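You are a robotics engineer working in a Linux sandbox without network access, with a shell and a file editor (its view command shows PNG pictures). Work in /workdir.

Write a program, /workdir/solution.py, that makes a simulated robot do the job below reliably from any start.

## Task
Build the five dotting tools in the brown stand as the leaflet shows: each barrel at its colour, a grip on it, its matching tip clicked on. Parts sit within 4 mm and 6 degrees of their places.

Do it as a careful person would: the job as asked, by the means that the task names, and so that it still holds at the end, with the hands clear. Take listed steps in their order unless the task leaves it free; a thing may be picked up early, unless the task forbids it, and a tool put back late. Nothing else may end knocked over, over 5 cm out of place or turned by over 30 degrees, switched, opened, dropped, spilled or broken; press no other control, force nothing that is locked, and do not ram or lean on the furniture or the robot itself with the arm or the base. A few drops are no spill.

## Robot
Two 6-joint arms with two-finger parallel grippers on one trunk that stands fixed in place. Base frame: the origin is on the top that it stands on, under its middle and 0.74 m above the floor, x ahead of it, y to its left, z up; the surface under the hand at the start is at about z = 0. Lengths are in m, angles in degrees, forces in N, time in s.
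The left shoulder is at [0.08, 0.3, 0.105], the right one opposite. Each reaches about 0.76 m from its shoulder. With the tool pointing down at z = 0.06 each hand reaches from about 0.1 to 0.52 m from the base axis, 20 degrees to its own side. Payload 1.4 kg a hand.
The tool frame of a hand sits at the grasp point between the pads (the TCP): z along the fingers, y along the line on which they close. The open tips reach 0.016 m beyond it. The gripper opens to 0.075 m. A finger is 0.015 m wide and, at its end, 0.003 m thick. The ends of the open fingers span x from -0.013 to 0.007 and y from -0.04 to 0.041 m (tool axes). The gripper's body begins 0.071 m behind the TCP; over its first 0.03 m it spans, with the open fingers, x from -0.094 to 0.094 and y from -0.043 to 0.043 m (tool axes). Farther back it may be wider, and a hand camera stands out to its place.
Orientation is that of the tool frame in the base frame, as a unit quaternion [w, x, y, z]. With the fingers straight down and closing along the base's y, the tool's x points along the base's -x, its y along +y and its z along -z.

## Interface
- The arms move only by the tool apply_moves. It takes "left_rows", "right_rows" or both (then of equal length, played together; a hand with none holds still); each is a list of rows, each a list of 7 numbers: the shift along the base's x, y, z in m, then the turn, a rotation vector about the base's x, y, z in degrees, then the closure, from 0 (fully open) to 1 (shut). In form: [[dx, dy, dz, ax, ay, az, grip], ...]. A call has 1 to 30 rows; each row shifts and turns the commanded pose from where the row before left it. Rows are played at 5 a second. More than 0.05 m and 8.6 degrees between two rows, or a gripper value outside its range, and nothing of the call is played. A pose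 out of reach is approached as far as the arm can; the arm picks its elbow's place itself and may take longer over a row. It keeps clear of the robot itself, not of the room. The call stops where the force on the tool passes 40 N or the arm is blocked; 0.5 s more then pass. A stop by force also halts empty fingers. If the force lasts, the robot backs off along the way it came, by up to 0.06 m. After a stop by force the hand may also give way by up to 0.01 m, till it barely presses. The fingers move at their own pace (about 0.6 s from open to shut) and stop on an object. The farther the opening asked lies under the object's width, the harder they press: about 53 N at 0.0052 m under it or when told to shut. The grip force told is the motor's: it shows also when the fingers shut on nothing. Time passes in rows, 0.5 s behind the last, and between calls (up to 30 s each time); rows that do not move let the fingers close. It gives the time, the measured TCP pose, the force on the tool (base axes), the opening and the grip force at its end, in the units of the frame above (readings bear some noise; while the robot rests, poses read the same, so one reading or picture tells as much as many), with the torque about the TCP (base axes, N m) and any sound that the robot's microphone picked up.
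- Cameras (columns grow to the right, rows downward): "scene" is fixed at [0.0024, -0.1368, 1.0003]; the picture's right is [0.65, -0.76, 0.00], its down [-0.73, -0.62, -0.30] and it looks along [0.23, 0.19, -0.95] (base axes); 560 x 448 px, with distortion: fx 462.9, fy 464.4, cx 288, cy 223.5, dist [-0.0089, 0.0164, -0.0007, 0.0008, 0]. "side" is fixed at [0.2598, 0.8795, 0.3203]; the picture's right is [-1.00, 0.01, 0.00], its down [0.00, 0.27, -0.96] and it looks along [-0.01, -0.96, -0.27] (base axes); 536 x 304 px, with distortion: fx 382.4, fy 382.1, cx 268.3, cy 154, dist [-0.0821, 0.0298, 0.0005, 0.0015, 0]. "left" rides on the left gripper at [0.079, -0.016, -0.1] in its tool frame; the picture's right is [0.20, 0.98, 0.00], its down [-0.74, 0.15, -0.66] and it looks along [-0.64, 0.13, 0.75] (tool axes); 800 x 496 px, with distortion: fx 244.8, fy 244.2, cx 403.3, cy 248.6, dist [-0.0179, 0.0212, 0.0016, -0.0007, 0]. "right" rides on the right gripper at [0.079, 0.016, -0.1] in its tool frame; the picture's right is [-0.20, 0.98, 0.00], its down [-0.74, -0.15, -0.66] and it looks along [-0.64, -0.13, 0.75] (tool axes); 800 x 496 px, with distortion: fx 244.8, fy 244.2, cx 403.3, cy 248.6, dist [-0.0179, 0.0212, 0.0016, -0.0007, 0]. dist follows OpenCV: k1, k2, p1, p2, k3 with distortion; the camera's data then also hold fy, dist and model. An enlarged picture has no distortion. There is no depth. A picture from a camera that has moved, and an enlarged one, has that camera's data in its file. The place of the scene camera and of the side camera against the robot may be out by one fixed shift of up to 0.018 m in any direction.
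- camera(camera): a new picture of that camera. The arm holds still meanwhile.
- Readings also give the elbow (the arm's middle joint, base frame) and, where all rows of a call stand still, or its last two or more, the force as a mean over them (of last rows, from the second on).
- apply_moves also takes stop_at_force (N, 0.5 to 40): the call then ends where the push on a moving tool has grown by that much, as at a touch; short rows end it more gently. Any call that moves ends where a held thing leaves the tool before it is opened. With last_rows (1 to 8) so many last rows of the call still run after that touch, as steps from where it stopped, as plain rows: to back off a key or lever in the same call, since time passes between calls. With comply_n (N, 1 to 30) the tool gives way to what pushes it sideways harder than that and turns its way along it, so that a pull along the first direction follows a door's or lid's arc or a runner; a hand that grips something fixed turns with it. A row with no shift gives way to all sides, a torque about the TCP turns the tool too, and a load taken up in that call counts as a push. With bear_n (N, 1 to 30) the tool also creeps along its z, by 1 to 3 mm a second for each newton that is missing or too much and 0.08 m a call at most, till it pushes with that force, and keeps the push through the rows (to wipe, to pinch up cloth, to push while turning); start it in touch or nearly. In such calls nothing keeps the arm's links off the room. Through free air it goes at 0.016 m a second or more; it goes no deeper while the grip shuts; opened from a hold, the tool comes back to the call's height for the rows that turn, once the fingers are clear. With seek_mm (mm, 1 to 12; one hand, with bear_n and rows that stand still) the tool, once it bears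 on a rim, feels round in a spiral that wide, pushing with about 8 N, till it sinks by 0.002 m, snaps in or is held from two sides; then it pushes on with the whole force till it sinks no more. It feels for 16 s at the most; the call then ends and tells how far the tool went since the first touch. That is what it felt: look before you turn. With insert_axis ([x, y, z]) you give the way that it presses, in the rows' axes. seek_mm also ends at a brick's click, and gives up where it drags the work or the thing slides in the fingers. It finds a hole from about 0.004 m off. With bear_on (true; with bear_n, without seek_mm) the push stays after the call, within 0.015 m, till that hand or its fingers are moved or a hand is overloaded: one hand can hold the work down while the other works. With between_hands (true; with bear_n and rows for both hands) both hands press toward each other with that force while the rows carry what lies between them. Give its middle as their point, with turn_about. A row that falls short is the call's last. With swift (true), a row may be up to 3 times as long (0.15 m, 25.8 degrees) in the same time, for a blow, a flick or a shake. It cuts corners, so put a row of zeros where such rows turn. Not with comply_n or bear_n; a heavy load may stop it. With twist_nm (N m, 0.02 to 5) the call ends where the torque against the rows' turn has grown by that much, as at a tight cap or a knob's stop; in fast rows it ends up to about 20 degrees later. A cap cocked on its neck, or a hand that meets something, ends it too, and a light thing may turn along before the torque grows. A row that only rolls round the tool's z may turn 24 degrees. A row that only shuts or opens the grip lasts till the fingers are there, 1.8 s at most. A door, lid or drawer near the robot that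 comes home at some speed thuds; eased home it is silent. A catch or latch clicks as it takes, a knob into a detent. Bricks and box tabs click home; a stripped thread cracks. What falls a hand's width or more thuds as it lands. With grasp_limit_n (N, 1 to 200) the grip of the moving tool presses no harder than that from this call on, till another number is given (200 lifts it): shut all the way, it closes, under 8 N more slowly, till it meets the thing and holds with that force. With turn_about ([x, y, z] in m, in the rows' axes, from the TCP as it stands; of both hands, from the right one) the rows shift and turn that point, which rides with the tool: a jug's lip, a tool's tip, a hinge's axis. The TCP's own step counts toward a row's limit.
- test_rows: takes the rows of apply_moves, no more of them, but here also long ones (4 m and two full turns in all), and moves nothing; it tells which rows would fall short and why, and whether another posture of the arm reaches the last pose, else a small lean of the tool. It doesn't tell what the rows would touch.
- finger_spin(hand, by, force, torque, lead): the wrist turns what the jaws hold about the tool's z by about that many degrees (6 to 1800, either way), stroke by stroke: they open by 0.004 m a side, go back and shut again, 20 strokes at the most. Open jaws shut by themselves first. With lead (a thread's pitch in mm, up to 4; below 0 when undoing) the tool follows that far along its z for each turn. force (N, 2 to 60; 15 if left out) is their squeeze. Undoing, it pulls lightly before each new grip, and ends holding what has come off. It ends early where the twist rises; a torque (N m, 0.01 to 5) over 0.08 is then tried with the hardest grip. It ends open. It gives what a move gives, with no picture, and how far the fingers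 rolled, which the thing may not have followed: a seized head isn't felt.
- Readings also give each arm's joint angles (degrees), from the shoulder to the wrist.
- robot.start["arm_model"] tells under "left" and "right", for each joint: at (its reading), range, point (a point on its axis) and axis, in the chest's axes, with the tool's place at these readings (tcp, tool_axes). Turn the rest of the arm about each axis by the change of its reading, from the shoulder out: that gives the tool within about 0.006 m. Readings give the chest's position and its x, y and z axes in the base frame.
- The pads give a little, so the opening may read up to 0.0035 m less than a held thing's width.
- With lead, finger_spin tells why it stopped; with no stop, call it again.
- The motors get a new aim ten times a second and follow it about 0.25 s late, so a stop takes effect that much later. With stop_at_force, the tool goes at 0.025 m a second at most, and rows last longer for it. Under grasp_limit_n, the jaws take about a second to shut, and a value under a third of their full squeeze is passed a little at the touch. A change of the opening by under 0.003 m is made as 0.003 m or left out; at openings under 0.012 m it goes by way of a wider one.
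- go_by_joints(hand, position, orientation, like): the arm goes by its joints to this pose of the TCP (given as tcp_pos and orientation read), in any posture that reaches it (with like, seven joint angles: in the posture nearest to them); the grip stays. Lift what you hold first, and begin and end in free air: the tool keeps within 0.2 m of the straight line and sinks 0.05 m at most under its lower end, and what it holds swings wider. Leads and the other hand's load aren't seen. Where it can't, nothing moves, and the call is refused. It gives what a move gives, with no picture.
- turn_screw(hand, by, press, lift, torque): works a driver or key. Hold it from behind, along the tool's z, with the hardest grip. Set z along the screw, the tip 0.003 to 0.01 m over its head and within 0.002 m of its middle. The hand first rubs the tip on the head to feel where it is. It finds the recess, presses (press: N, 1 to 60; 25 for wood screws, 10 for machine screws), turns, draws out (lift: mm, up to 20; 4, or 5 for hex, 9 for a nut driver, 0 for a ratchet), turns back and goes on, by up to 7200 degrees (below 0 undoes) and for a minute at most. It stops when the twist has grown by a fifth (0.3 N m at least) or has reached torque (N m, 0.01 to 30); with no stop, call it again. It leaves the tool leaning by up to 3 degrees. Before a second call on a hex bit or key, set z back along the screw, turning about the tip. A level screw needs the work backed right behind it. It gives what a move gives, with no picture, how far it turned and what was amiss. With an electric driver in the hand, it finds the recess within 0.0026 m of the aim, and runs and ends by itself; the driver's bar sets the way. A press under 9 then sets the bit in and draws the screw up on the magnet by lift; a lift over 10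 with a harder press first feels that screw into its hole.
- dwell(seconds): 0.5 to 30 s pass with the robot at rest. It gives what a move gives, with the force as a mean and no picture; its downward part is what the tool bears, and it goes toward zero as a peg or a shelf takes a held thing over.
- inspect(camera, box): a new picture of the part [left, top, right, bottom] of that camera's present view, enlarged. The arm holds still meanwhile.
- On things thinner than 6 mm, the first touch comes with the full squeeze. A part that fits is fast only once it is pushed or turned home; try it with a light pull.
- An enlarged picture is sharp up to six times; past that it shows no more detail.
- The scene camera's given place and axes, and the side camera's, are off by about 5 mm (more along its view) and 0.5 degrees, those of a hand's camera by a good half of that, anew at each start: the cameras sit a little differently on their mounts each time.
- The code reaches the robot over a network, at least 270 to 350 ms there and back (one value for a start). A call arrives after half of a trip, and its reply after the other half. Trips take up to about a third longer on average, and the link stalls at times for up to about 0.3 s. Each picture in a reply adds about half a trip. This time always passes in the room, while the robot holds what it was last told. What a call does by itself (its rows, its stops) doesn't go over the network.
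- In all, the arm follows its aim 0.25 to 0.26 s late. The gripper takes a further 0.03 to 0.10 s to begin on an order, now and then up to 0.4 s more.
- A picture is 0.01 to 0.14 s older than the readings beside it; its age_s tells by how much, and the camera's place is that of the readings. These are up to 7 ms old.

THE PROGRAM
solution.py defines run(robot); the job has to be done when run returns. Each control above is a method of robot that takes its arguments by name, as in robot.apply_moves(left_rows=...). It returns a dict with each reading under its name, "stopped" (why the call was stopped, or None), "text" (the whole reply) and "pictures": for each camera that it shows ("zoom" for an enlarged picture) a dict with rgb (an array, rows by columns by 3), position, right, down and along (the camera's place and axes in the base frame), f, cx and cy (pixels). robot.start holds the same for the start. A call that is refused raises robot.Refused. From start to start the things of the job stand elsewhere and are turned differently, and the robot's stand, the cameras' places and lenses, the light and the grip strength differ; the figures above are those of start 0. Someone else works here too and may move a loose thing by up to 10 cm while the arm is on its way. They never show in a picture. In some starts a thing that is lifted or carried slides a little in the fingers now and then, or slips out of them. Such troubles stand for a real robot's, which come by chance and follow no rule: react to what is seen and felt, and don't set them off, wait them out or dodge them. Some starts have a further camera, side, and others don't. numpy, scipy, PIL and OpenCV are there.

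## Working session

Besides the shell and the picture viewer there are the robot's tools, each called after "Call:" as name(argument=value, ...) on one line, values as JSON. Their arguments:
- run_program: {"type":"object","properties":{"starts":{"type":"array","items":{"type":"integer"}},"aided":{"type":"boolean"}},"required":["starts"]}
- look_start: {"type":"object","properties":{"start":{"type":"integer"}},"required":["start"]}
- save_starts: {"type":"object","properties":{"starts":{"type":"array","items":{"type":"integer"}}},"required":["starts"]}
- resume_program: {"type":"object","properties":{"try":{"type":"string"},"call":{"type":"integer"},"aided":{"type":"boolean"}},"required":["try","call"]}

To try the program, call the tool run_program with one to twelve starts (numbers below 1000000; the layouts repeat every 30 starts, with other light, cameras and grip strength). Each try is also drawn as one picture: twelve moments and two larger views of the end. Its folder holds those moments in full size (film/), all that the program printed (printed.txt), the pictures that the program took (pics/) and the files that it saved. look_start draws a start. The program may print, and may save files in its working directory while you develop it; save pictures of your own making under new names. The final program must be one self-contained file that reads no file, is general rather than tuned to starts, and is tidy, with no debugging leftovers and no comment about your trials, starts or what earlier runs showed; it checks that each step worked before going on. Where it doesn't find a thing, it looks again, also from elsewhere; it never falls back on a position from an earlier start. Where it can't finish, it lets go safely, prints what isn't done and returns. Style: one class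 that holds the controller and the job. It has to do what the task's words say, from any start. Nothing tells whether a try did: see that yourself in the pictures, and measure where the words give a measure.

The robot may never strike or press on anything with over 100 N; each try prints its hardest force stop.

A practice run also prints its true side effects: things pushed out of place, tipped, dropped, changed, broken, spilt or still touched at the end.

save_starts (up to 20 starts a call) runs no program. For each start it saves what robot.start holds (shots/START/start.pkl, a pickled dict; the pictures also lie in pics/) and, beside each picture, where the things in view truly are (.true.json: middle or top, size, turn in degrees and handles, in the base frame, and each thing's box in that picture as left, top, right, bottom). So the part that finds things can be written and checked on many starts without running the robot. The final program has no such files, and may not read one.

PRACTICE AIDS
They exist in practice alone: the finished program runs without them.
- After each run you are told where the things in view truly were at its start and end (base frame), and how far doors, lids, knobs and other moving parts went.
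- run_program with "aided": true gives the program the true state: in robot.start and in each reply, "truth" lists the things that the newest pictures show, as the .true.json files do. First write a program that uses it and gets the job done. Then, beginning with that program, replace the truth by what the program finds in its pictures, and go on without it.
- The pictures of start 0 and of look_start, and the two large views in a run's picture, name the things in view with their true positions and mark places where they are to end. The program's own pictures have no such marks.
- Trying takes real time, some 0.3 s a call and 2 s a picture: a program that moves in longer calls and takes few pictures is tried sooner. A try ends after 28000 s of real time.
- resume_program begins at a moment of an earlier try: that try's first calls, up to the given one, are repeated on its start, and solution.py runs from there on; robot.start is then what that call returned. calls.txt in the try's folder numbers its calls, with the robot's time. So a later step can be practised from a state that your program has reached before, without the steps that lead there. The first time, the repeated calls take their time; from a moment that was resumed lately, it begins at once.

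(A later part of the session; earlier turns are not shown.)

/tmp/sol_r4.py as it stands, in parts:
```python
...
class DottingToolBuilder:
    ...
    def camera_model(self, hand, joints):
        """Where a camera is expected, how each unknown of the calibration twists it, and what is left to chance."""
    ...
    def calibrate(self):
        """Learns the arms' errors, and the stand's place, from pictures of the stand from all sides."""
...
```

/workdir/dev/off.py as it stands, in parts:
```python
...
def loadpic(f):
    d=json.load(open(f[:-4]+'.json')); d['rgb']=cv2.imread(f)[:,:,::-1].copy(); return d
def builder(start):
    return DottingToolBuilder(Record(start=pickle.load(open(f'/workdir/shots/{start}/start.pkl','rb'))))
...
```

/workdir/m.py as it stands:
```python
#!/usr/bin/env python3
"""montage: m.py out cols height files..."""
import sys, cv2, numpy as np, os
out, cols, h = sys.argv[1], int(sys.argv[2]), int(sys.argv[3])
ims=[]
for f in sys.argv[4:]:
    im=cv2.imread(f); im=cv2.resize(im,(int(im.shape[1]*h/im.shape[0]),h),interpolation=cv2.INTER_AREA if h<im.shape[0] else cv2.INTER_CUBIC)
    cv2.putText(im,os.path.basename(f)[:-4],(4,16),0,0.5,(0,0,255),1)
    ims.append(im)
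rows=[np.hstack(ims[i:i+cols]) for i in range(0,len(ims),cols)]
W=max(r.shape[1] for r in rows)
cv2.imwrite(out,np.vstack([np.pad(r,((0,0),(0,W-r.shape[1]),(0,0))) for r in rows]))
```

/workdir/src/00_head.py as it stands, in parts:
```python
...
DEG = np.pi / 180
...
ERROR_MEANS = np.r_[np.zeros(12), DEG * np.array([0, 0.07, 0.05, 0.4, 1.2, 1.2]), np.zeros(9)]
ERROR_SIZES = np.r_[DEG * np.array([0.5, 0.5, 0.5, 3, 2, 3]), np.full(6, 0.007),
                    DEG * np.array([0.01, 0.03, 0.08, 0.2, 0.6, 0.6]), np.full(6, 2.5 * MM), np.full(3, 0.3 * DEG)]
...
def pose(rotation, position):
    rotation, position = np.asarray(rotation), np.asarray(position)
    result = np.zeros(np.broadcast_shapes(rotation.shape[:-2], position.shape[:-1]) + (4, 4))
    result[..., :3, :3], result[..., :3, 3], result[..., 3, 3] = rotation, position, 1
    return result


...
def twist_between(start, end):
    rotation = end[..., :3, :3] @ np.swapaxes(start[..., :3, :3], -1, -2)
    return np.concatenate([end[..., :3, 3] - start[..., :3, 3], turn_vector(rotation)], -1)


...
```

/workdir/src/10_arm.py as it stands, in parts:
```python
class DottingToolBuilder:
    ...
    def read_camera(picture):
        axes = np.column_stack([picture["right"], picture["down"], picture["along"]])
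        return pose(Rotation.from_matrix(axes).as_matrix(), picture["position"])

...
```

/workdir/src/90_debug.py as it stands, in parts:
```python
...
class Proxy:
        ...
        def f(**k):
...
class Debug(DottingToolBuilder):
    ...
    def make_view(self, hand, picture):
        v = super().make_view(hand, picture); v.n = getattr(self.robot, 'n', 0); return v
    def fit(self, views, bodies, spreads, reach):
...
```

Call:
run_program(starts=[3,5,6], aided=true)

```text
start 3: the program ran to its end; ended at 872 s after 594 calls; force stops 0; side effects: none; picture: runs/022_start3/film.png
truly, at the start (base frame, m): red tool barrel middle [0.319, 0.273, 0.024], turned 90.0 degrees; white ribbed grip middle [0.372, -0.182, 0.024], turned -95.0 degrees; yellow tool barrel middle [0.319, 0.357, 0.024], turned 90.0 degrees; white ribbed grip middle [0.348, -0.213, 0.024], turned -90.0 degrees; green tool barrel middle [0.319, 0.189, 0.024], turned 90.0 degrees; white ribbed grip middle [0.381, -0.259, 0.024], turned -81.0 degrees; blue tool barrel middle [0.319, 0.315, 0.024], turned 90.0 degrees; white ribbed grip middle [0.348, -0.297, 0.024], turned -90.0 degrees; purple tool barrel middle [0.319, 0.231, 0.024], turned 90.0 degrees; white ribbed grip middle [0.334, -0.33, 0.024], turned -70.0 degrees; red ball tip middle [0.221, -0.317, 0.014], turned -97.0 degrees; yellow ball tip middle [0.279, -0.186, 0.014], turned -95.0 degrees; green ball tip middle [0.26, -0.37, 0.014], turned -19.0 degrees; blue ball tip middle [0.283, -0.213, 0.029], turned -90.0 degrees; purple ball tip middle [0.176, -0.269, 0.005], turned 37.0 degrees; tool work board middle [0.348, 0.009, 0.012], turned -90.0 degrees
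truly, at the end (base frame, m): red tool barrel middle [0.316, 0.1, 0.075], turned 39.0 degrees; white ribbed grip middle [0.316, 0.1, 0.108], turned -53.0 degrees; yellow tool barrel middle [0.315, 0.054, 0.075], turned 40.0 degrees; white ribbed grip middle [0.315, 0.008, 0.108], turned -60.0 degrees; green tool barrel middle [0.315, 0.008, 0.075], turned 39.0 degrees; white ribbed grip middle [0.315, 0.054, 0.108], turned -42.0 degrees; blue tool barrel middle [0.315, -0.038, 0.075], turned 40.0 degrees; white ribbed grip middle [0.315, -0.038, 0.108], turned -51.0 degrees; purple tool barrel middle [0.315, -0.084, 0.075], turned 29.0 degrees; white ribbed grip middle [0.315, -0.084, 0.108], turned -17.0 degrees; red ball tip middle [0.316, 0.1, 0.142], turned 149.0 degrees; yellow ball tip middle [0.315, 0.054, 0.143], turned -130.0 degrees; green ball tip middle [0.315, 0.008, 0.142], turned -130.0 degrees; blue ball tip middle [0.315, -0.039, 0.143], turned -51.0 degrees; purple ball tip middle [0.315, -0.084, 0.143], turned 29.0 degrees; brown tool stand middle [0.309, 0.008, 0.029], turned -90.0 degrees

start 5: the program ran to its end; ended at 1034 s after 668 calls; force stops 0; side effects: none; picture: runs/022_start5/film.png
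truly, at the start (base frame, m): red tool barrel middle [0.269, 0.323, 0.024], turned 90.0 degrees; white ribbed grip middle [0.323, -0.042, 0.024], turned -150.0 degrees; yellow tool barrel middle [0.269, 0.407, 0.024], turned 90.0 degrees; white ribbed grip middle [0.298, -0.163, 0.024], turned -90.0 degrees; green tool barrel middle [0.269, 0.239, 0.024], turned 90.0 degrees; white ribbed grip middle [0.353, -0.186, 0.024], turned 10.0 degrees; blue tool barrel middle [0.269, 0.365, 0.024], turned 90.0 degrees; white ribbed grip middle [0.298, -0.247, 0.024], turned -90.0 degrees; purple tool barrel middle [0.269, 0.281, 0.024], turned 90.0 degrees; white ribbed grip middle [0.34, -0.303, 0.024], turned -88.0 degrees; red ball tip middle [0.17, -0.231, 0.014], turned 173.0 degrees; yellow ball tip middle [0.14, -0.105, 0.009], turned -36.0 degrees; green ball tip middle [0.252, -0.299, 0.014], turned -4.0 degrees; blue ball tip middle [0.233, -0.163, 0.029], turned -90.0 degrees; purple ball tip middle [0.233, -0.205, 0.029], turned -90.0 degrees; tool work board middle [0.298, 0.059, 0.012], turned -90.0 degrees
truly, at the end (base frame, m): red tool barrel middle [0.264, 0.149, 0.075], turned 40.0 degrees; white ribbed grip middle [0.266, -0.036, 0.108], turned 168.0 degrees; yellow tool barrel middle [0.264, 0.103, 0.075], turned 40.0 degrees; white ribbed grip middle [0.265, 0.01, 0.108], turned -59.0 degrees; green tool barrel middle [0.265, 0.057, 0.075], turned 30.0 degrees; white ribbed grip middle [0.264, 0.148, 0.108], turned 45.0 degrees; blue tool barrel middle [0.265, 0.01, 0.075], turned 30.0 degrees; white ribbed grip middle [0.265, 0.056, 0.108], turned -72.0 degrees; purple tool barrel middle [0.266, -0.036, 0.075], turned 30.0 degrees; white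 ribbed grip middle [0.264, 0.102, 0.108], turned -17.0 degrees; red ball tip middle [0.264, 0.149, 0.143], turned -177.0 degrees; yellow ball tip middle [0.264, 0.103, 0.143], turned 57.0 degrees; green ball tip middle [0.265, 0.057, 0.143], turned -127.0 degrees; blue ball tip middle [0.265, 0.01, 0.143], turned -40.0 degrees; purple ball tip middle [0.266, -0.036, 0.143], turned -99.0 degrees; brown tool stand middle [0.259, 0.056, 0.029], turned -90.0 degrees

start 6: the program ran to its end; ended at 968 s after 626 calls; force stops 0; side effects: none; picture: runs/022_start6/film.png
truly, at the start (base frame, m): red tool barrel middle [0.319, 0.223, 0.024], turned 90.0 degrees; white ribbed grip middle [0.385, -0.225, 0.024], turned 44.0 degrees; yellow tool barrel middle [0.319, 0.307, 0.024], turned 90.0 degrees; white ribbed grip middle [0.357, -0.27, 0.024], turned 16.0 degrees; green tool barrel middle [0.319, 0.139, 0.024], turned 90.0 degrees; white ribbed grip middle [0.348, -0.305, 0.024], turned -90.0 degrees; blue tool barrel middle [0.319, 0.265, 0.024], turned 90.0 degrees; white ribbed grip middle [0.348, -0.347, 0.024], turned -90.0 degrees; purple tool barrel middle [0.319, 0.181, 0.024], turned 90.0 degrees; white ribbed grip middle [0.375, -0.394, 0.024], turned -63.0 degrees; red ball tip middle [0.189, -0.386, 0.009], turned -122.0 degrees; yellow ball tip middle [0.249, -0.219, 0.014], turned -152.0 degrees; green ball tip middle [0.244, -0.45, 0.009], turned -134.0 degrees; blue ball tip middle [0.229, -0.248, 0.014], turned -104.0 degrees; purple ball tip middle [0.218, -0.295, 0.015], turned -89.0 degrees; brown tool stand middle [0.308, -0.041, 0.029], turned -90.0 degrees
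truly, at the end (base frame, m): red tool barrel middle [0.313, 0.052, 0.075], turned 49.0 degrees; white ribbed grip middle [0.314, -0.132, 0.108], turned 53.0 degrees; yellow tool barrel middle [0.313, 0.006, 0.075], turned 39.0 degrees; white ribbed grip middle [0.313, 0.006, 0.108], turned 59.0 degrees; green tool barrel middle [0.313, -0.04, 0.075], turned 40.0 degrees; white ribbed grip middle [0.314, -0.04, 0.108], turned -40.0 degrees; blue tool barrel middle [0.313, -0.086, 0.075], turned 30.0 degrees; white ribbed grip middle [0.314, -0.086, 0.108], turned -36.0 degrees; purple tool barrel middle [0.313, -0.132, 0.075], turned 30.0 degrees; white ribbed grip middle [0.313, 0.052, 0.108], turned 4.0 degrees; red ball tip middle [0.313, 0.052, 0.142], turned -2.0 degrees; yellow ball tip middle [0.313, 0.006, 0.142], turned -106.0 degrees; green ball tip middle [0.313, -0.04, 0.142], turned 64.0 degrees; blue ball tip middle [0.313, -0.086, 0.144], turned -128.0 degrees; purple ball tip middle [0.313, -0.132, 0.143], turned -176.0 degrees; brown tool stand middle [0.307, -0.04, 0.029], turned -90.0 degrees
```

```bash
cd /workdir; for s in 3 5 6; do echo == $s; grep "SETBACK\|DOUBTED\|END\|REPLAN\|STAGED\|NOTE" runs/022_start$s/notes.txt | cut -c1-260; done; cp -r src /tmp/src_bak5
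```

```text
== 3
SETBACK 329 the red tip slipped out of the fingers
TAKE left red tip [375.36  96.45  15.35] [-0.46  0.86 -0.21] cost 0.44 grasp pitch 90 STAGED
END cpu 102.20833124400001 heights pub:-0.0 blb:-0.3 grb:0.1 yeb:-0.2 reb:-0.3 reg:-0.1 yeg:-0.2 grg:-0.2 blg:-0.2 pug:-0.0 ret:-1.3 yet:-1.3 grt:-1.3 blt:-1.4 put:-1.5
== 5
SETBACK 216 the grip and its seat on the red tool were not made out
SETBACK 232 the grip and its seat on the red tool were not made out
END cpu 121.42580698900001 heights pub:0.0 blb:-0.0 grb:-0.2 yeb:-0.1 reb:-0.4 reg:0.1 yeg:-0.1 grg:0.1 blg:0.1 pug:-0.2 ret:-0.9 yet:-0.3 grt:-1.1 blt:-1.5 put:-0.3
== 6
TAKE right yellow tip [ 254.3  -216.58   15.29] [-0.86 -0.45 -0.22] cost 0.04 grasp pitch 90 STAGED
TAKE right green tip [ 246.5 -456.5    6.5] [-0.7   0.71 -0.09] cost 0.08 grasp pitch 90 STAGED
END cpu 106.489525155 heights pub:-0.1 blb:0.1 grb:-0.1 yeb:-0.1 reb:-0.1 reg:-0.2 yeg:0.0 grg:-0.0 blg:-0.1 pug:-0.0 ret:-0.8 yet:-0.8 grt:-1.2 blt:0.4 put:-0.6
```

View /workdir/runs/022_start6/film.png

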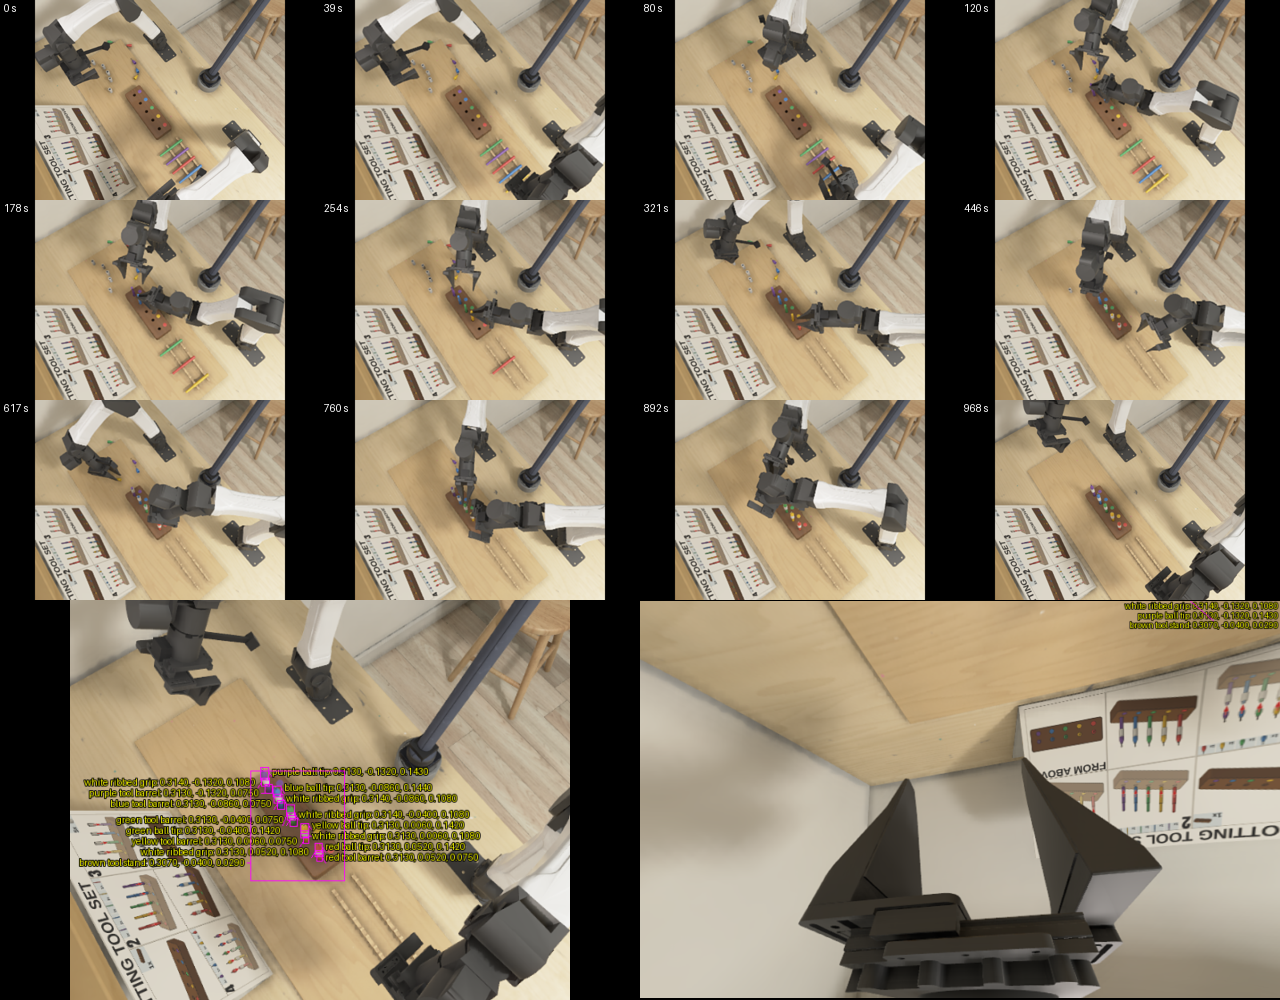

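```bash
cd /workdir && grep -n "SETBACK" runs/022_start5/notes.txt; awk 'NR>=1' runs/022_start5/notes.txt | grep -B22 -A26 "SETBACK 216" | cut -c1-230
```

```text
223:SETBACK 216 the grip and its seat on the red tool were not made out
241:SETBACK 232 the grip and its seat on the red tool were not made out
  #197 t=322.0 r n=1 d=[0. 0. 0.] w=[0. 0. 0.] g=0.65  p [212.6   3.5 187.7] dr [-0.1  0.1  0.3] F [0.9, -1.0, 0.2] o 0.0256 0.1   
  #198 t=325.2 r n=11 d=[  80.  -159.9  -84.1] w=[-21.1  27.2 -12.6] g=0.65  p [ 293.7 -156.3  103.6] dr [-22.6  25.2 -12.8] F [0.7, 0.2, 0.2] o 0.0256 0.1   
  detect pic 199 whg:0.94 whg:0.87 whg:0.96 whg:0.86 blt:0.78 put:0.94 yet:0.87 ret:0.85 grt:1.00
  #200 t=328.8 r n=3 d=[ -0.8   0.1 -35.2] w=[-0.2  0.4  0.2] g=0.65 {'stop_at_force': 15} p [ 292.4 -157.7   69.1] dr [-0.4  0.9  0.3] F [-0.6, -0.8, -0.3] o 0.0256 0.1   
    fit40 pics [201] ['grip'] support [[0.82]] [ 0.5  -0.47 -1.17] [ 0.14  0.11 -1.24] 0.1s
  #202 t=331.2 r n=3 d=[  1.3   1.  -21.9] w=[ 0.4 -0.3 -0.1] g=0.65 {'stop_at_force': 12} p [ 294.  -156.6   47.9] dr [ 0.2 -0.3 -0.1] F [-0.8, 0.3, 0.2] o 0.0256 0.3   
  #203 t=332.5 r n=1 d=[0. 0. 0.] w=[0. 0. 0.] g=1.00  p [ 294.2 -155.9   47.9] dr [ 0.3 -0.4 -0.2] F [1.8, 1.3, 0.7] o 0.0131 52.8   
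  #204 t=334.2 r n=4 d=[-0.5 -0.3 55.2] w=[ 0. -0.  0.] g=1.00  p [ 293.6 -155.6  101.5] dr [0.1 0.  0.1] F [0.4, -0.1, -1.5] o 0.0131 53.1   
    fit41 pics [205] ['grip'] support [[0.95]] [1.16 0.84 0.29] [-0.31 -0.13 -0.02] 0.1s
  in hand: pitch 30.5 depth 7.1 (8.0) height 19.5 (20.0)
ADVANCE grip red call 205
  #206 t=337.9 l n=10 d=[ 82.2 182.2  47.1] w=[18.  45.  48.8] g=0.73  p [329.7 334.7 236.5] dr [19.4 44.5 48.4] F [-0.9, 0.6, -2.4] o 0.0205 0.0   
  #207 t=341.3 r n=12 d=[-39.5 313.4  93.5] w=[ 0.2 -0.6 40. ] g=1.00  p [253.5 157.3 195.2] dr [ 0.2 -0.6 40.2] F [-1.7, -4.3, -3.6] o 0.0131 52.8   
  #208 t=342.8 l n=1 d=[0. 0. 0.] w=[0. 0. 0.] g=0.00  p [329.5 334.1 236.2] dr [0.2 0.3 0.2] F [0.1, -0.1, 0.8] o 0.0749 0.0   
  #209 t=357.0 l n=30 d=[-186.9 -215.7  -42.3] w=[-19.1 -69.    1.1] g=0.00  p [142.1 118.3 194.6] dr [-19.2 -43.2 -23.8] F [-0.9, -1.2, 1.2] o 0.0749 0.1   
    fit42 pics [210, 211] ['grip', 'barrel'] support [[0.81, 0.89], [0.7, 0.35]] [-2.36  0.66  1.62] [-0.31 -0.21  0.09] | [ 0.19  0.3  -0.28] [-0.12  0.06  0.  ] | [-0.78  1.85  0.25] [0.44 0.36 0.  ] 0.4s
  >> off [-0.68 -1.17 55.55] tilt [-0.21  0.57] seat [264.49 147.19  93.29] [ 0.4  -0.45] sup [[0.81, 0.89], [0.7, 0.35]] sd [0.19 0.32 0.22]
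  #212 t=359.8 r n=2 d=[  0.8   1.3 -15.4] w=[0.6 0.2 0. ] g=1.00  p [254.1 158.2 179.1] dr [ 0.3  0.1 -0. ] F [1.3, 3.5, 1.3] o 0.0131 52.8   
    fit43 pics [213, 214] ['grip', 'barrel'] support [[0.79, 0.87], [0.62, 0.19]] [-1.47  0.69  1.52] [ 0.03 -0.26  0.06] | [-0.29 -0.27  0.09] [ 0.61 -0.36 -0.01] | [-0.29  1.2   0.26] [0.51 0.36 0.  ] 0.3s
  >> off [-0.93 -1.14 39.37] tilt [-0.52 -0.25] seat [264.9  147.44  93.3 ] [ 0.4  -0.52] sup [[0.79, 0.87], [0.62, 0.19]] sd [0.17 0.28 0.18]
    fit44 pics [215, 216] ['grip', 'barrel'] support [[0.72, 0.86], [0.67, 0.26]] [-1.35  0.63  1.54] [ 0.07 -0.31  0.03] | [-0.34 -0.36  0.19] [ 0.98 -0.43 -0.02] | [-0.36  1.09  0.34] [0.47 0.38 0.  ] 0.4s
  >> off [-0.94 -1.19 39.38] tilt [-0.6  -0.65] seat [264.85 147.38  93.39] [ 0.42 -0.48] sup [[0.72, 0.86], [0.67, 0.26]] sd [0.2  0.34 0.23]
SETBACK 216 the grip and its seat on the red tool were not made out
  #217 t=364.6 r n=4 d=[-0.5 -1.1 54.9] w=[ 0. -0.  0.] g=1.00  p [255. 157. 236.] dr [ 0.4 -0.2 -0. ] F [-1.5, -4.5, -3.1] o 0.0131 53.4   
  #218 t=369.3 r n=19 d=[  74.9 -490.6   -3.1] w=[ -1.6   0.8 -70.2] g=1.00  p [ 329.  -332.2  231.2] dr [ -2.2   1.5 -70. ] F [1.8, -0.1, 1.6] o 0.0131 53.0   
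  #219 t=375.8 l n=27 d=[ 45.5 -44.  -21. ] w=[147.8  34.7 -59.1] g=0.00  p [186.5  74.2 173.5] dr [129.5 -39.8 -91.2] F [0.0, 0.8, -0.5] o 0.0749 0.0   
    fit45 pics [220] ['stand'] support [[0.89]] [0.07 0.52 0.68] [-0.15  0.09  0.05] 0.3s
ADVANCE grip red call 220
  #221 t=382.4 l n=24 d=[143.3 260.2  63.5] w=[-72.7   0.8 157.8] g=0.00  p [329.4 335.5 236.9] dr [-91.2   4.8 147.1] F [-0.8, -1.3, -1.7] o 0.0749 0.0   
  #222 t=387.2 r n=19 d=[-74.8 492.3 -35.3] w=[ 1.5 -1.1 70.6] g=1.00  p [253.2 158.8 196.2] dr [ 1.9 -1.3 70.7] F [-1.5, -3.9, -3.8] o 0.0131 53.4   
  #223 t=390.3 l n=9 d=[-57.1 -65.2 -65. ] w=[ -7.9 -45.9 -29.7] g=0.00  p [273.5 269.3 171.7] dr [ -8.7 -43.7 -32.4] F [0.3, 0.8, 2.2] o 0.0749 0.1   
    fit46 pics [224, 225] ['grip', 'barrel'] support [[0.88, 0.88], [0.28, 0.04]] [-0.65 -0.93 -0.13] [ 0.14 -0.17 -0.29] | [0.58 0.81 0.21] [ 0.21 -0.29  0.  ] | [-0.9  -0.16  0.65] [ 0.47  0.27 -0.  ] 0.4s
  >> off [-0.13  1.42 56.13] tilt [-0.55  0.  ] seat [264.29 147.08  93.7 ] [ 0.31 -0.47] sup [[0.88, 0.88], [0.28, 0.04]] sd [0.19 0.35 0.21]
    fit47 pics [226, 227] ['grip', 'barrel'] support [[0.8, 0.91], [0.88, 0.87]] [-4.2   0.66  0.97] [ 0.12 -0.57 -1.32] | [0.43 0.65 0.29] [ 0.04 -0.01  0.01] | [-0.86  0.3  -0.62] [-0.14  0.68  0.  ] 0.5s
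  >> off [-1.29 -0.58 57.48] tilt [-0.68 -0.44] seat [264.85 148.33  92.42] [0.72 0.14] sup [[0.8, 0.91], [0.88, 0.87]] sd [0.21 0.37 0.24]
  #228 t=394.8 r n=2 d=[  1.6   1.1 -17.6] w=[-0.5  0.6  0. ] g=1.00  p [255.9 159.4 179.7] dr [-0.5  0.3 -0.1] F [1.6, 5.6, 2.1] o 0.0131 53.3   
    fit48 pics [229, 230] ['grip', 'barrel'] support [[0.88, 0.87], [0.38, 0.07]] [-0.51 -1.14 -0.68] [ 0.39 -0.27 -0.17] | [-0.37  0.27 -1.56] [-0.16  0.52 -0.  ] | [-1.02 -1.5   1.25] [ 0.22  0.42 -0.01] 0.3s
  >> off [ 0.83  1.3  37.39] tilt [0.45 0.68] seat [264.83 146.64  94.3 ] [ 0.46 -0.22] sup [[0.88, 0.87], [0.38, 0.07]] sd [0.16 0.29 0.17]
    fit49 pics [231, 232] ['grip', 'barrel'] support [[0.75, 0.55], [0.27, 0.76]] [-2.54  0.97  1.5 ] [-0.16 -0.25 -0.81] | [-0.82 -0.5   1.05] [ 2.01 -0.62 -0.04] | [ 0.44  1.89 -0.21] [-0.43  1.03  0.  ] 0.4s
  >> off [-2.41 -4.12 41.4 ] tilt [-1.34 -2.12] seat [267.08 150.88  92.82] [1.07 0.43] sup [[0.75, 0.55], [0.27, 0.76]] sd [0.19 0.33 0.22]
SETBACK 232 the grip and its seat on the red tool were not made out
  #233 t=399.6 r n=4 d=[-0.5 -1.1 54.9] w=[ 0. -0.  0.] g=1.00  p [255.  159.7 233.7] dr [0.3 0.2 0.2] F [-1.6, -4.5, -3.6] o 0.0131 53.7   
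  #234 t=404.4 r n=19 d=[  74.9 -493.3   -0.8] w=[ -1.4   0.2 -70.9] g=1.00  p [ 330.  -334.7  232.3] dr [ -2.    1.  -70.9] F [0.9, 0.0, 1.4] o 0.0131 53.0   
  #235 t=410.2 l n=24 d=[ -87.3 -268.1   -4.9] w=[  96.5  -25.  -122.1] g=0.00  p [184.9   2.2 166.8] dr [ 112.3  -42.6 -100.9] F [-0.6, -0.8, -0.5] o 0.0749 0.0   
    fit50 pics [236] ['stand'] support [[0.91]] [0.23 0.12 0.18] [-0.07  0.03  0.08] 0.3s
  #237 t=413.9 r n=9 d=[ -59.8  189.7 -128.5] w=[ 0.9 -0.8 40.2] g=1.00  p [ 269.9 -145.8  104.7] dr [ 1.1 -1.  39.6] F [1.2, 0.5, 1.3] o 0.0131 52.9   
  #238 t=415.5 r n=3 d=[  0.3   0.6 -43.9] w=[ 0.1 -0.3  0.5] g=1.00  p [ 270.2 -144.    61.6] dr [ 0.3 -0.6  0.5] F [0.2, -0.1, 0.6] o 0.0131 52.7   
  #239 t=417.2 r n=4 d=[  0.   -1.1 -12.8] w=[-0.2  0.3 -0.1] g=1.00 {'stop_at_force': 10} p [ 270.7 -144.9   47.5] dr [-0.1  0.2  0.2] F [0.3, 0.3, 2.0] o 0.0131 53.3   
  #240 t=418.4 r n=1 d=[0. 0. 0.] w=[0. 0. 0.] g=0.65  p [ 270.8 -144.9   47.6] dr [0. 0. 0.] F [0.3, -0.1, 0.6] o 0.0259 0.1   
```

```bash
cd /workdir && cd runs/022_start5 && python3 ../../m.py ../../v/a.png 1 400 fit043.jpg fit046.jpg fit048.jpg
```

```text
(no output)
```

View /workdir/v/a.png

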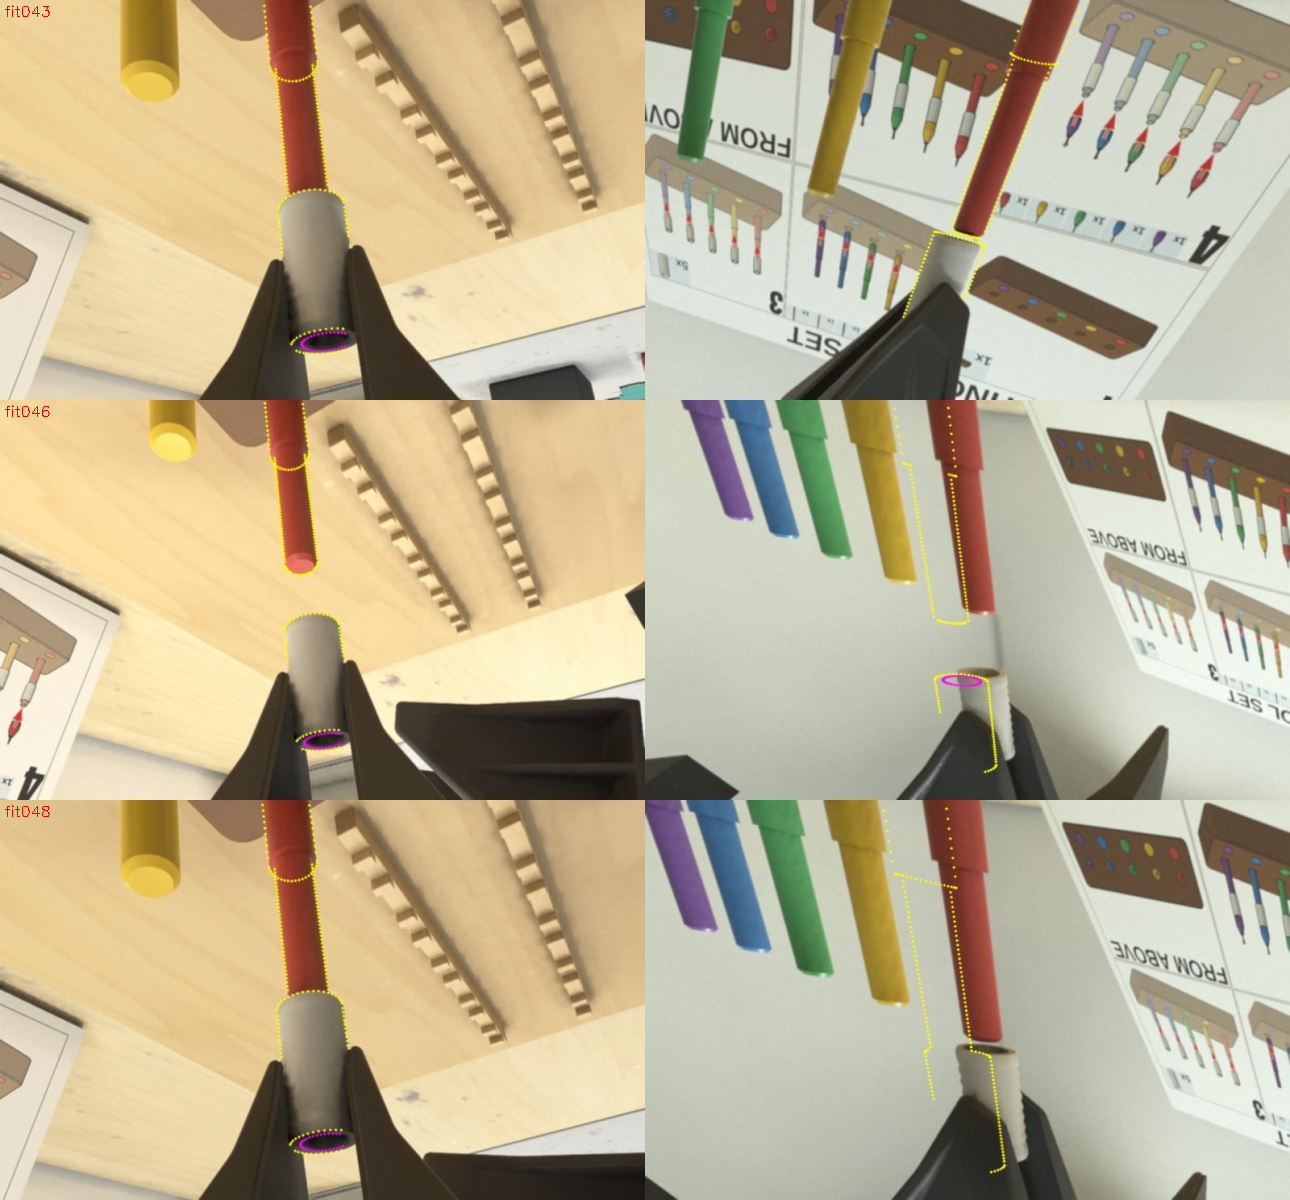

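```bash
cd /workdir && cat > dev/w1.py <<'E'
import re,sys,glob,numpy as np
np.set_printoptions(precision=2,suppress=True,linewidth=200)
for d in sys.argv[1:]:
    out=[]
    for l in open(d+'/notes.txt'):
        m=re.match(r"\s+fit(\d+) pics \[\d+, \d+\] \['(\w+)', '(\w+)'\] support (\[\[.*?\]\]) \[(.*?)\] \[(.*?)\]",l)
        if m:
            s=np.array(eval(m[4])); t=np.array(m[5].split(),float); r=np.array(m[6].split(),float)
            out.append((np.linalg.norm(t),np.linalg.norm(r),s[1].min(),s[0,0],s.max(0).min()))
    o=np.array(out); print(d,len(o),'shift pct',np.percentile(o[:,0],[50,90,100]),'turn',np.percentile(o[:,1],[50,90,100]),'watch support',np.percentile(o[:,2],[0,5,20,50]),'own',np.percentile(o[:,3],[0,5,50]),'fails',((o[:,2]<.35)|(o[:,3]<.2)|(o[:,4]<.6)).sum())
E
python3 dev/w1.py runs/017_start* runs/019_start* runs/022_start*
```

```text
runs/017_start0 143 shift pct [1.6  2.87 3.37] turn [0.23 0.41 0.58] watch support [0.3  0.46 0.71 0.83] own [0.41 0.58 0.86] fails 2
runs/017_start1 123 shift pct [1.02 2.18 2.75] turn [0.16 0.28 0.43] watch support [0.27 0.38 0.7  0.84] own [0.23 0.29 0.86] fails 12
runs/017_start2 116 shift pct [1.61 2.66 3.72] turn [0.23 0.39 0.6 ] watch support [0.54 0.64 0.71 0.82] own [0.42 0.52 0.86] fails 0
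runs/019_start3 81 shift pct [1.88 2.41 2.76] turn [0.23 0.52 0.64] watch support [0.5  0.62 0.77 0.85] own [0.35 0.58 0.83] fails 0
runs/019_start4 99 shift pct [1.63 2.73 3.45] turn [0.24 0.4  0.54] watch support [0.15 0.44 0.68 0.83] own [0.39 0.53 0.84] fails 2
runs/019_start5 98 shift pct [1.74 2.83 4.36] turn [0.24 0.55 1.41] watch support [0.   0.08 0.68 0.81] own [0.55 0.68 0.89] fails 11
runs/022_start3 87 shift pct [1.51 2.33 3.04] turn [0.24 0.52 0.61] watch support [0.57 0.67 0.76 0.83] own [0.54 0.65 0.85] fails 0
runs/022_start5 112 shift pct [1.76 3.23 7.16] turn [0.28 0.82 1.44] watch support [0.   0.02 0.62 0.81] own [0.6  0.71 0.88] fails 14
runs/022_start6 96 shift pct [1.23 2.32 3.22] turn [0.18 0.35 0.4 ] watch support [0.48 0.59 0.69 0.88] own [0.62 0.71 0.88] fails 0
```

```bash
cd /workdir && cat dev/pic.py; ls runs/022_start5 | grep -v "^fit\|^st" ; head -c 1500 runs/022_start5/log.jsonl; echo; sed -n 3p runs/022_start5/log.jsonl | head -c 1800; ls runs/022_start5/pics | head -12
```

```text
import sys,glob
def picfile(run,call):
    calls=[l.split() for l in open(f'/workdir/runs/{run}/calls.txt')]
    ins=[int(c[0]) for c in calls if c[-1]=='inspect']
    fs=sorted(glob.glob(f'/workdir/runs/{run}/pics/*_zoom.png'),key=lambda f:int(f.split('/')[-1].split('_')[0]))
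    ins=ins[-len(fs):]
    return fs[ins.index(call)]
if __name__=='__main__': print(' '.join(picfile(sys.argv[1],int(c)) for c in sys.argv[2:]))
calls.txt
film
film.png
notes.txt
pics
printed.txt
solution.py

000_left.json
000_left.png
000_right.json
000_right.png
000_scene.json
000_scene.png
000_side.json
000_side.png
001_zoom.json
001_zoom.png
002_zoom.json
002_zoom.pnghead: cannot open 'runs/022_start5/log.jsonl' for reading: No such file or directory
sed: can't read runs/022_start5/log.jsonl: No such file or directory
```

```bash
cd /workdir && cat > dev/c7.py <<'E'
exec(open('/workdir/dev/off.py').read())
def setread(b,hand,T):
    x,y,z,w=Rotation.from_matrix(T[:3,:3]).as_quat(); b.readings[hand+'_orientation']=[w,x,y,z]; b.readings[hand+'_tcp_pos']=T[:3,3]
def recal(run,st,verbose=True):
    b=builder(st%30); fs=iter(sorted(glob.glob(f'/workdir/runs/{run}_start{st}/pics/*_zoom.png'),key=lambda f:int(f.split('/')[-1].split('_')[0]))); cur=[None]; V=[]
    def nxt(hand,first=False):
        p=loadpic(next(fs)); cur[0]=p
        if not first: setread(b,hand,b.read_camera(p)@np.linalg.inv(b.arms[hand].read_mount))
    b.travel=lambda hand,g,**k: nxt(hand)
    b.viewpoint=lambda *a,**k: 0
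    def photo(hand,*a):
        if cur[0] is None: nxt(hand,True)
        p,cur[0]=cur[0],None; return b.make_view(hand,p)
    b.photograph=photo
    ss=b.sight_stand
    def sight(*a):
        v=ss(*a); V.append(v); return v
    b.sight_stand=sight; b.calibrate()
    if verbose:
        for v in V:
            if v is None: print('none'); continue
            cam,terms,noise=b.camera_model(v.hand,v.joints); t=twist_between(cam,b.stand.pose@v.on_stand)
            print(v.hand,(v.joints/DEG).round(),'res',t[:3]*1000,t[3:]/DEG,'sd',np.sqrt(np.diag(v.doubt))[:3]*1000)
        for a in b.arms.values(): print((a.errors-ERROR_MEANS)/ERROR_SIZES)
    return b,V
if __name__=='__main__':
    for a in sys.argv[1:]:
        run,st=a.split(':'); print(a); recal(run,int(st))
E
python3 dev/c7.py 022:5 022:3
```

```text
022:5
left [ 40.   3. 104.  64.  97.  43.] res [ 0.21 -0.15  0.64] [-0.06 -0.17  0.15] sd [0.88 0.53 0.42]
left [ 86. -17. 113.  55. 140.  64.] res [-0.29 -0.17 -1.51] [ 0.3  -0.08  0.04] sd [0.21 0.53 0.32]
left [ 66. -48. 145.  17. 100.   9.] res [-0.51  0.04  0.22] [-0.09  0.01 -0.12] sd [0.31 0.27 0.31]
left [ 61. -21. 125.  34. 101.  20.] res [-0.13 -0.24 -0.15] [-0.06 -0.06 -0.28] sd [0.22 0.28 0.29]
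left [ 64.  -4. 103.  62.  90.  -3.] res [-0.05  0.32 -0.02] [ 0.04 -0.13  0.15] sd [0.88 0.49 0.66]
left [56. 28. 77. 71. 90. 29.] res [-0.3  -0.05  0.18] [-0.07 -0.15 -0.13] sd [0.65 0.3  0.32]
left [ 61.  17.  89.  62. 109.  79.] res [ 1.14  0.33 -0.2 ] [0.11 0.14 0.15] sd [0.22 0.14 0.3 ]
right [49.  9. 94. 67. 99. 49.] res [0.18 0.07 0.75] [ 0.11 -0.16 -0.08] sd [0.74 0.36 0.49]
right [ 81.  10. 102.  35. 142.  56.] res [-0.1   0.05 -0.93] [-0.04 -0.11  0.12] sd [0.16 0.37 0.23]
right [ 66. -17. 130.   6.  99.   6.] res [-0.63  0.07  0.15] [-0.07 -0.06  0.19] sd [0.25 0.15 0.3 ]
right [ 77.   0. 109.  34. 108.  26.] res [ 0.15 -0.08 -0.36] [-0.08  0.02 -0.02] sd [0.26 0.37 0.34]
right [66. 33. 64. 67. 90. -8.] res [-0.38 -0.39  0.33] [-0.03 -0.34 -0.16] sd [0.89 0.38 0.51]
right [58. 42. 51. 80. 92. 24.] res [-0.72 -0.16  0.1 ] [ 0.03 -0.21 -0.03] sd [0.76 0.28 0.26]
right [ 73.  28.  69.  78. 118.  93.] res [ 0.35  0.24 -0.51] [-0.06  0.2  -0.05] sd [0.24 0.32 0.3 ]
[-0.94  0.09 -0.02  1.84 -0.45 -1.62  0.13 -0.25  0.48  0.21 -0.03 -0.08  0.   -0.18  0.05 -0.09 -0.06  0.    9.32 -1.6  -1.54  0.02  0.2   1.24 -0.05 -1.11 -1.02]
[-0.89  0.59 -0.3   1.36 -0.88 -0.32 -0.12 -0.61 -0.28 -0.03 -0.26  0.23  0.    0.12 -0.02  0.22  0.24 -0.    6.41 -0.34 -0.89 -1.48  0.39  1.61 -1.01 -0.34  0.15]
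022:3
left [39. 19. 81. 71. 96. 38.] res [-0.31 -0.72  0.19] [-0.05 -0.03 -0.14] sd [0.9  0.41 0.41]
left [ 57. -14. 130.  22. 129.  34.] res [ 0.   -0.22 -0.26] [-0.03 -0.12 -0.08] sd [0.24 0.31 0.26]
left [ 60. -20. 137.   4.  93.  -1.] res [ 0.05  0.44 -0.23] [ 0.12 -0.12  0.05] sd [0.32 0.34 0.31]
left [ 42.  -2. 111.  36.  88.  -5.] res [0.48 0.18 0.27] [-0.03  0.03  0.01] sd [0.24 0.13 0.33]
left [ 61.  25.  75.  73.  90. -14.] res [-0.66  0.2  -0.24] [ 0.07 -0.15  0.13] sd [0.88 0.51 0.63]
left [40. 26. 72. 76. 92.  6.] res [-0.02 -0.12  0.15] [-0.04  0.04  0.05] sd [0.78 0.28 0.34]
left [ 56.  30.  73.  67. 113.  64.] res [0.24 0.11 0.08] [-0.02  0.05  0.07] sd [0.2  0.2  0.26]
right [50. 35. 57. 80. 98. 50.] res [-0.31  0.31  0.1 ] [ 0.06  0.   -0.01] sd [0.78 0.38 0.4 ]
right [ 69.  12. 102.  34. 130.  50.] res [-0.24  0.16 -0.88] [-0.07 -0.12  0.13] sd [0.21 0.39 0.26]
right [ 41. -24. 138.   4.  75.  -7.] res [0.03 0.16 0.13] [-0.06 -0.09  0.17] sd [0.23 0.11 0.23]
right [ 59.   3. 109.  28.  98.  13.] res [ 0.19 -0.55  0.  ] [ 0.   -0.1   0.04] sd [0.19 0.31 0.27]
right [ 61.  27.  75.  63.  85. -13.] res [-0.21 -0.72 -0.29] [-0.11 -0.21 -0.28] sd [0.64 0.45 0.55]
right [52. 29. 73. 68. 91. 22.] res [-0.73  0.29  0.04] [ 0.03 -0.11 -0.01] sd [0.55 0.34 0.39]
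right [ 57.  29.  69.  71. 110.  68.] res [0.57 0.15 0.67] [ 0.08  0.11 -0.04] sd [0.26 0.25 0.29]
[-0.06 -0.34  0.05  0.16 -0.56  0.76 -0.48 -0.02  0.23  0.1   0.09  0.21  0.   -0.51 -0.45 -0.03  0.03  0.    1.17  1.76  0.    0.35  0.39 -0.85 -0.34 -0.55  0.67]
[ 0.37 -0.19  0.11  0.44  0.8  -0.22 -0.22 -0.37  0.01  0.26  0.2   0.39  0.   -0.62  0.01  0.    0.01  0.    2.01  1.8  -0.03 -0.13 -0.14  0.36 -0.97 -0.99  0.97]
```

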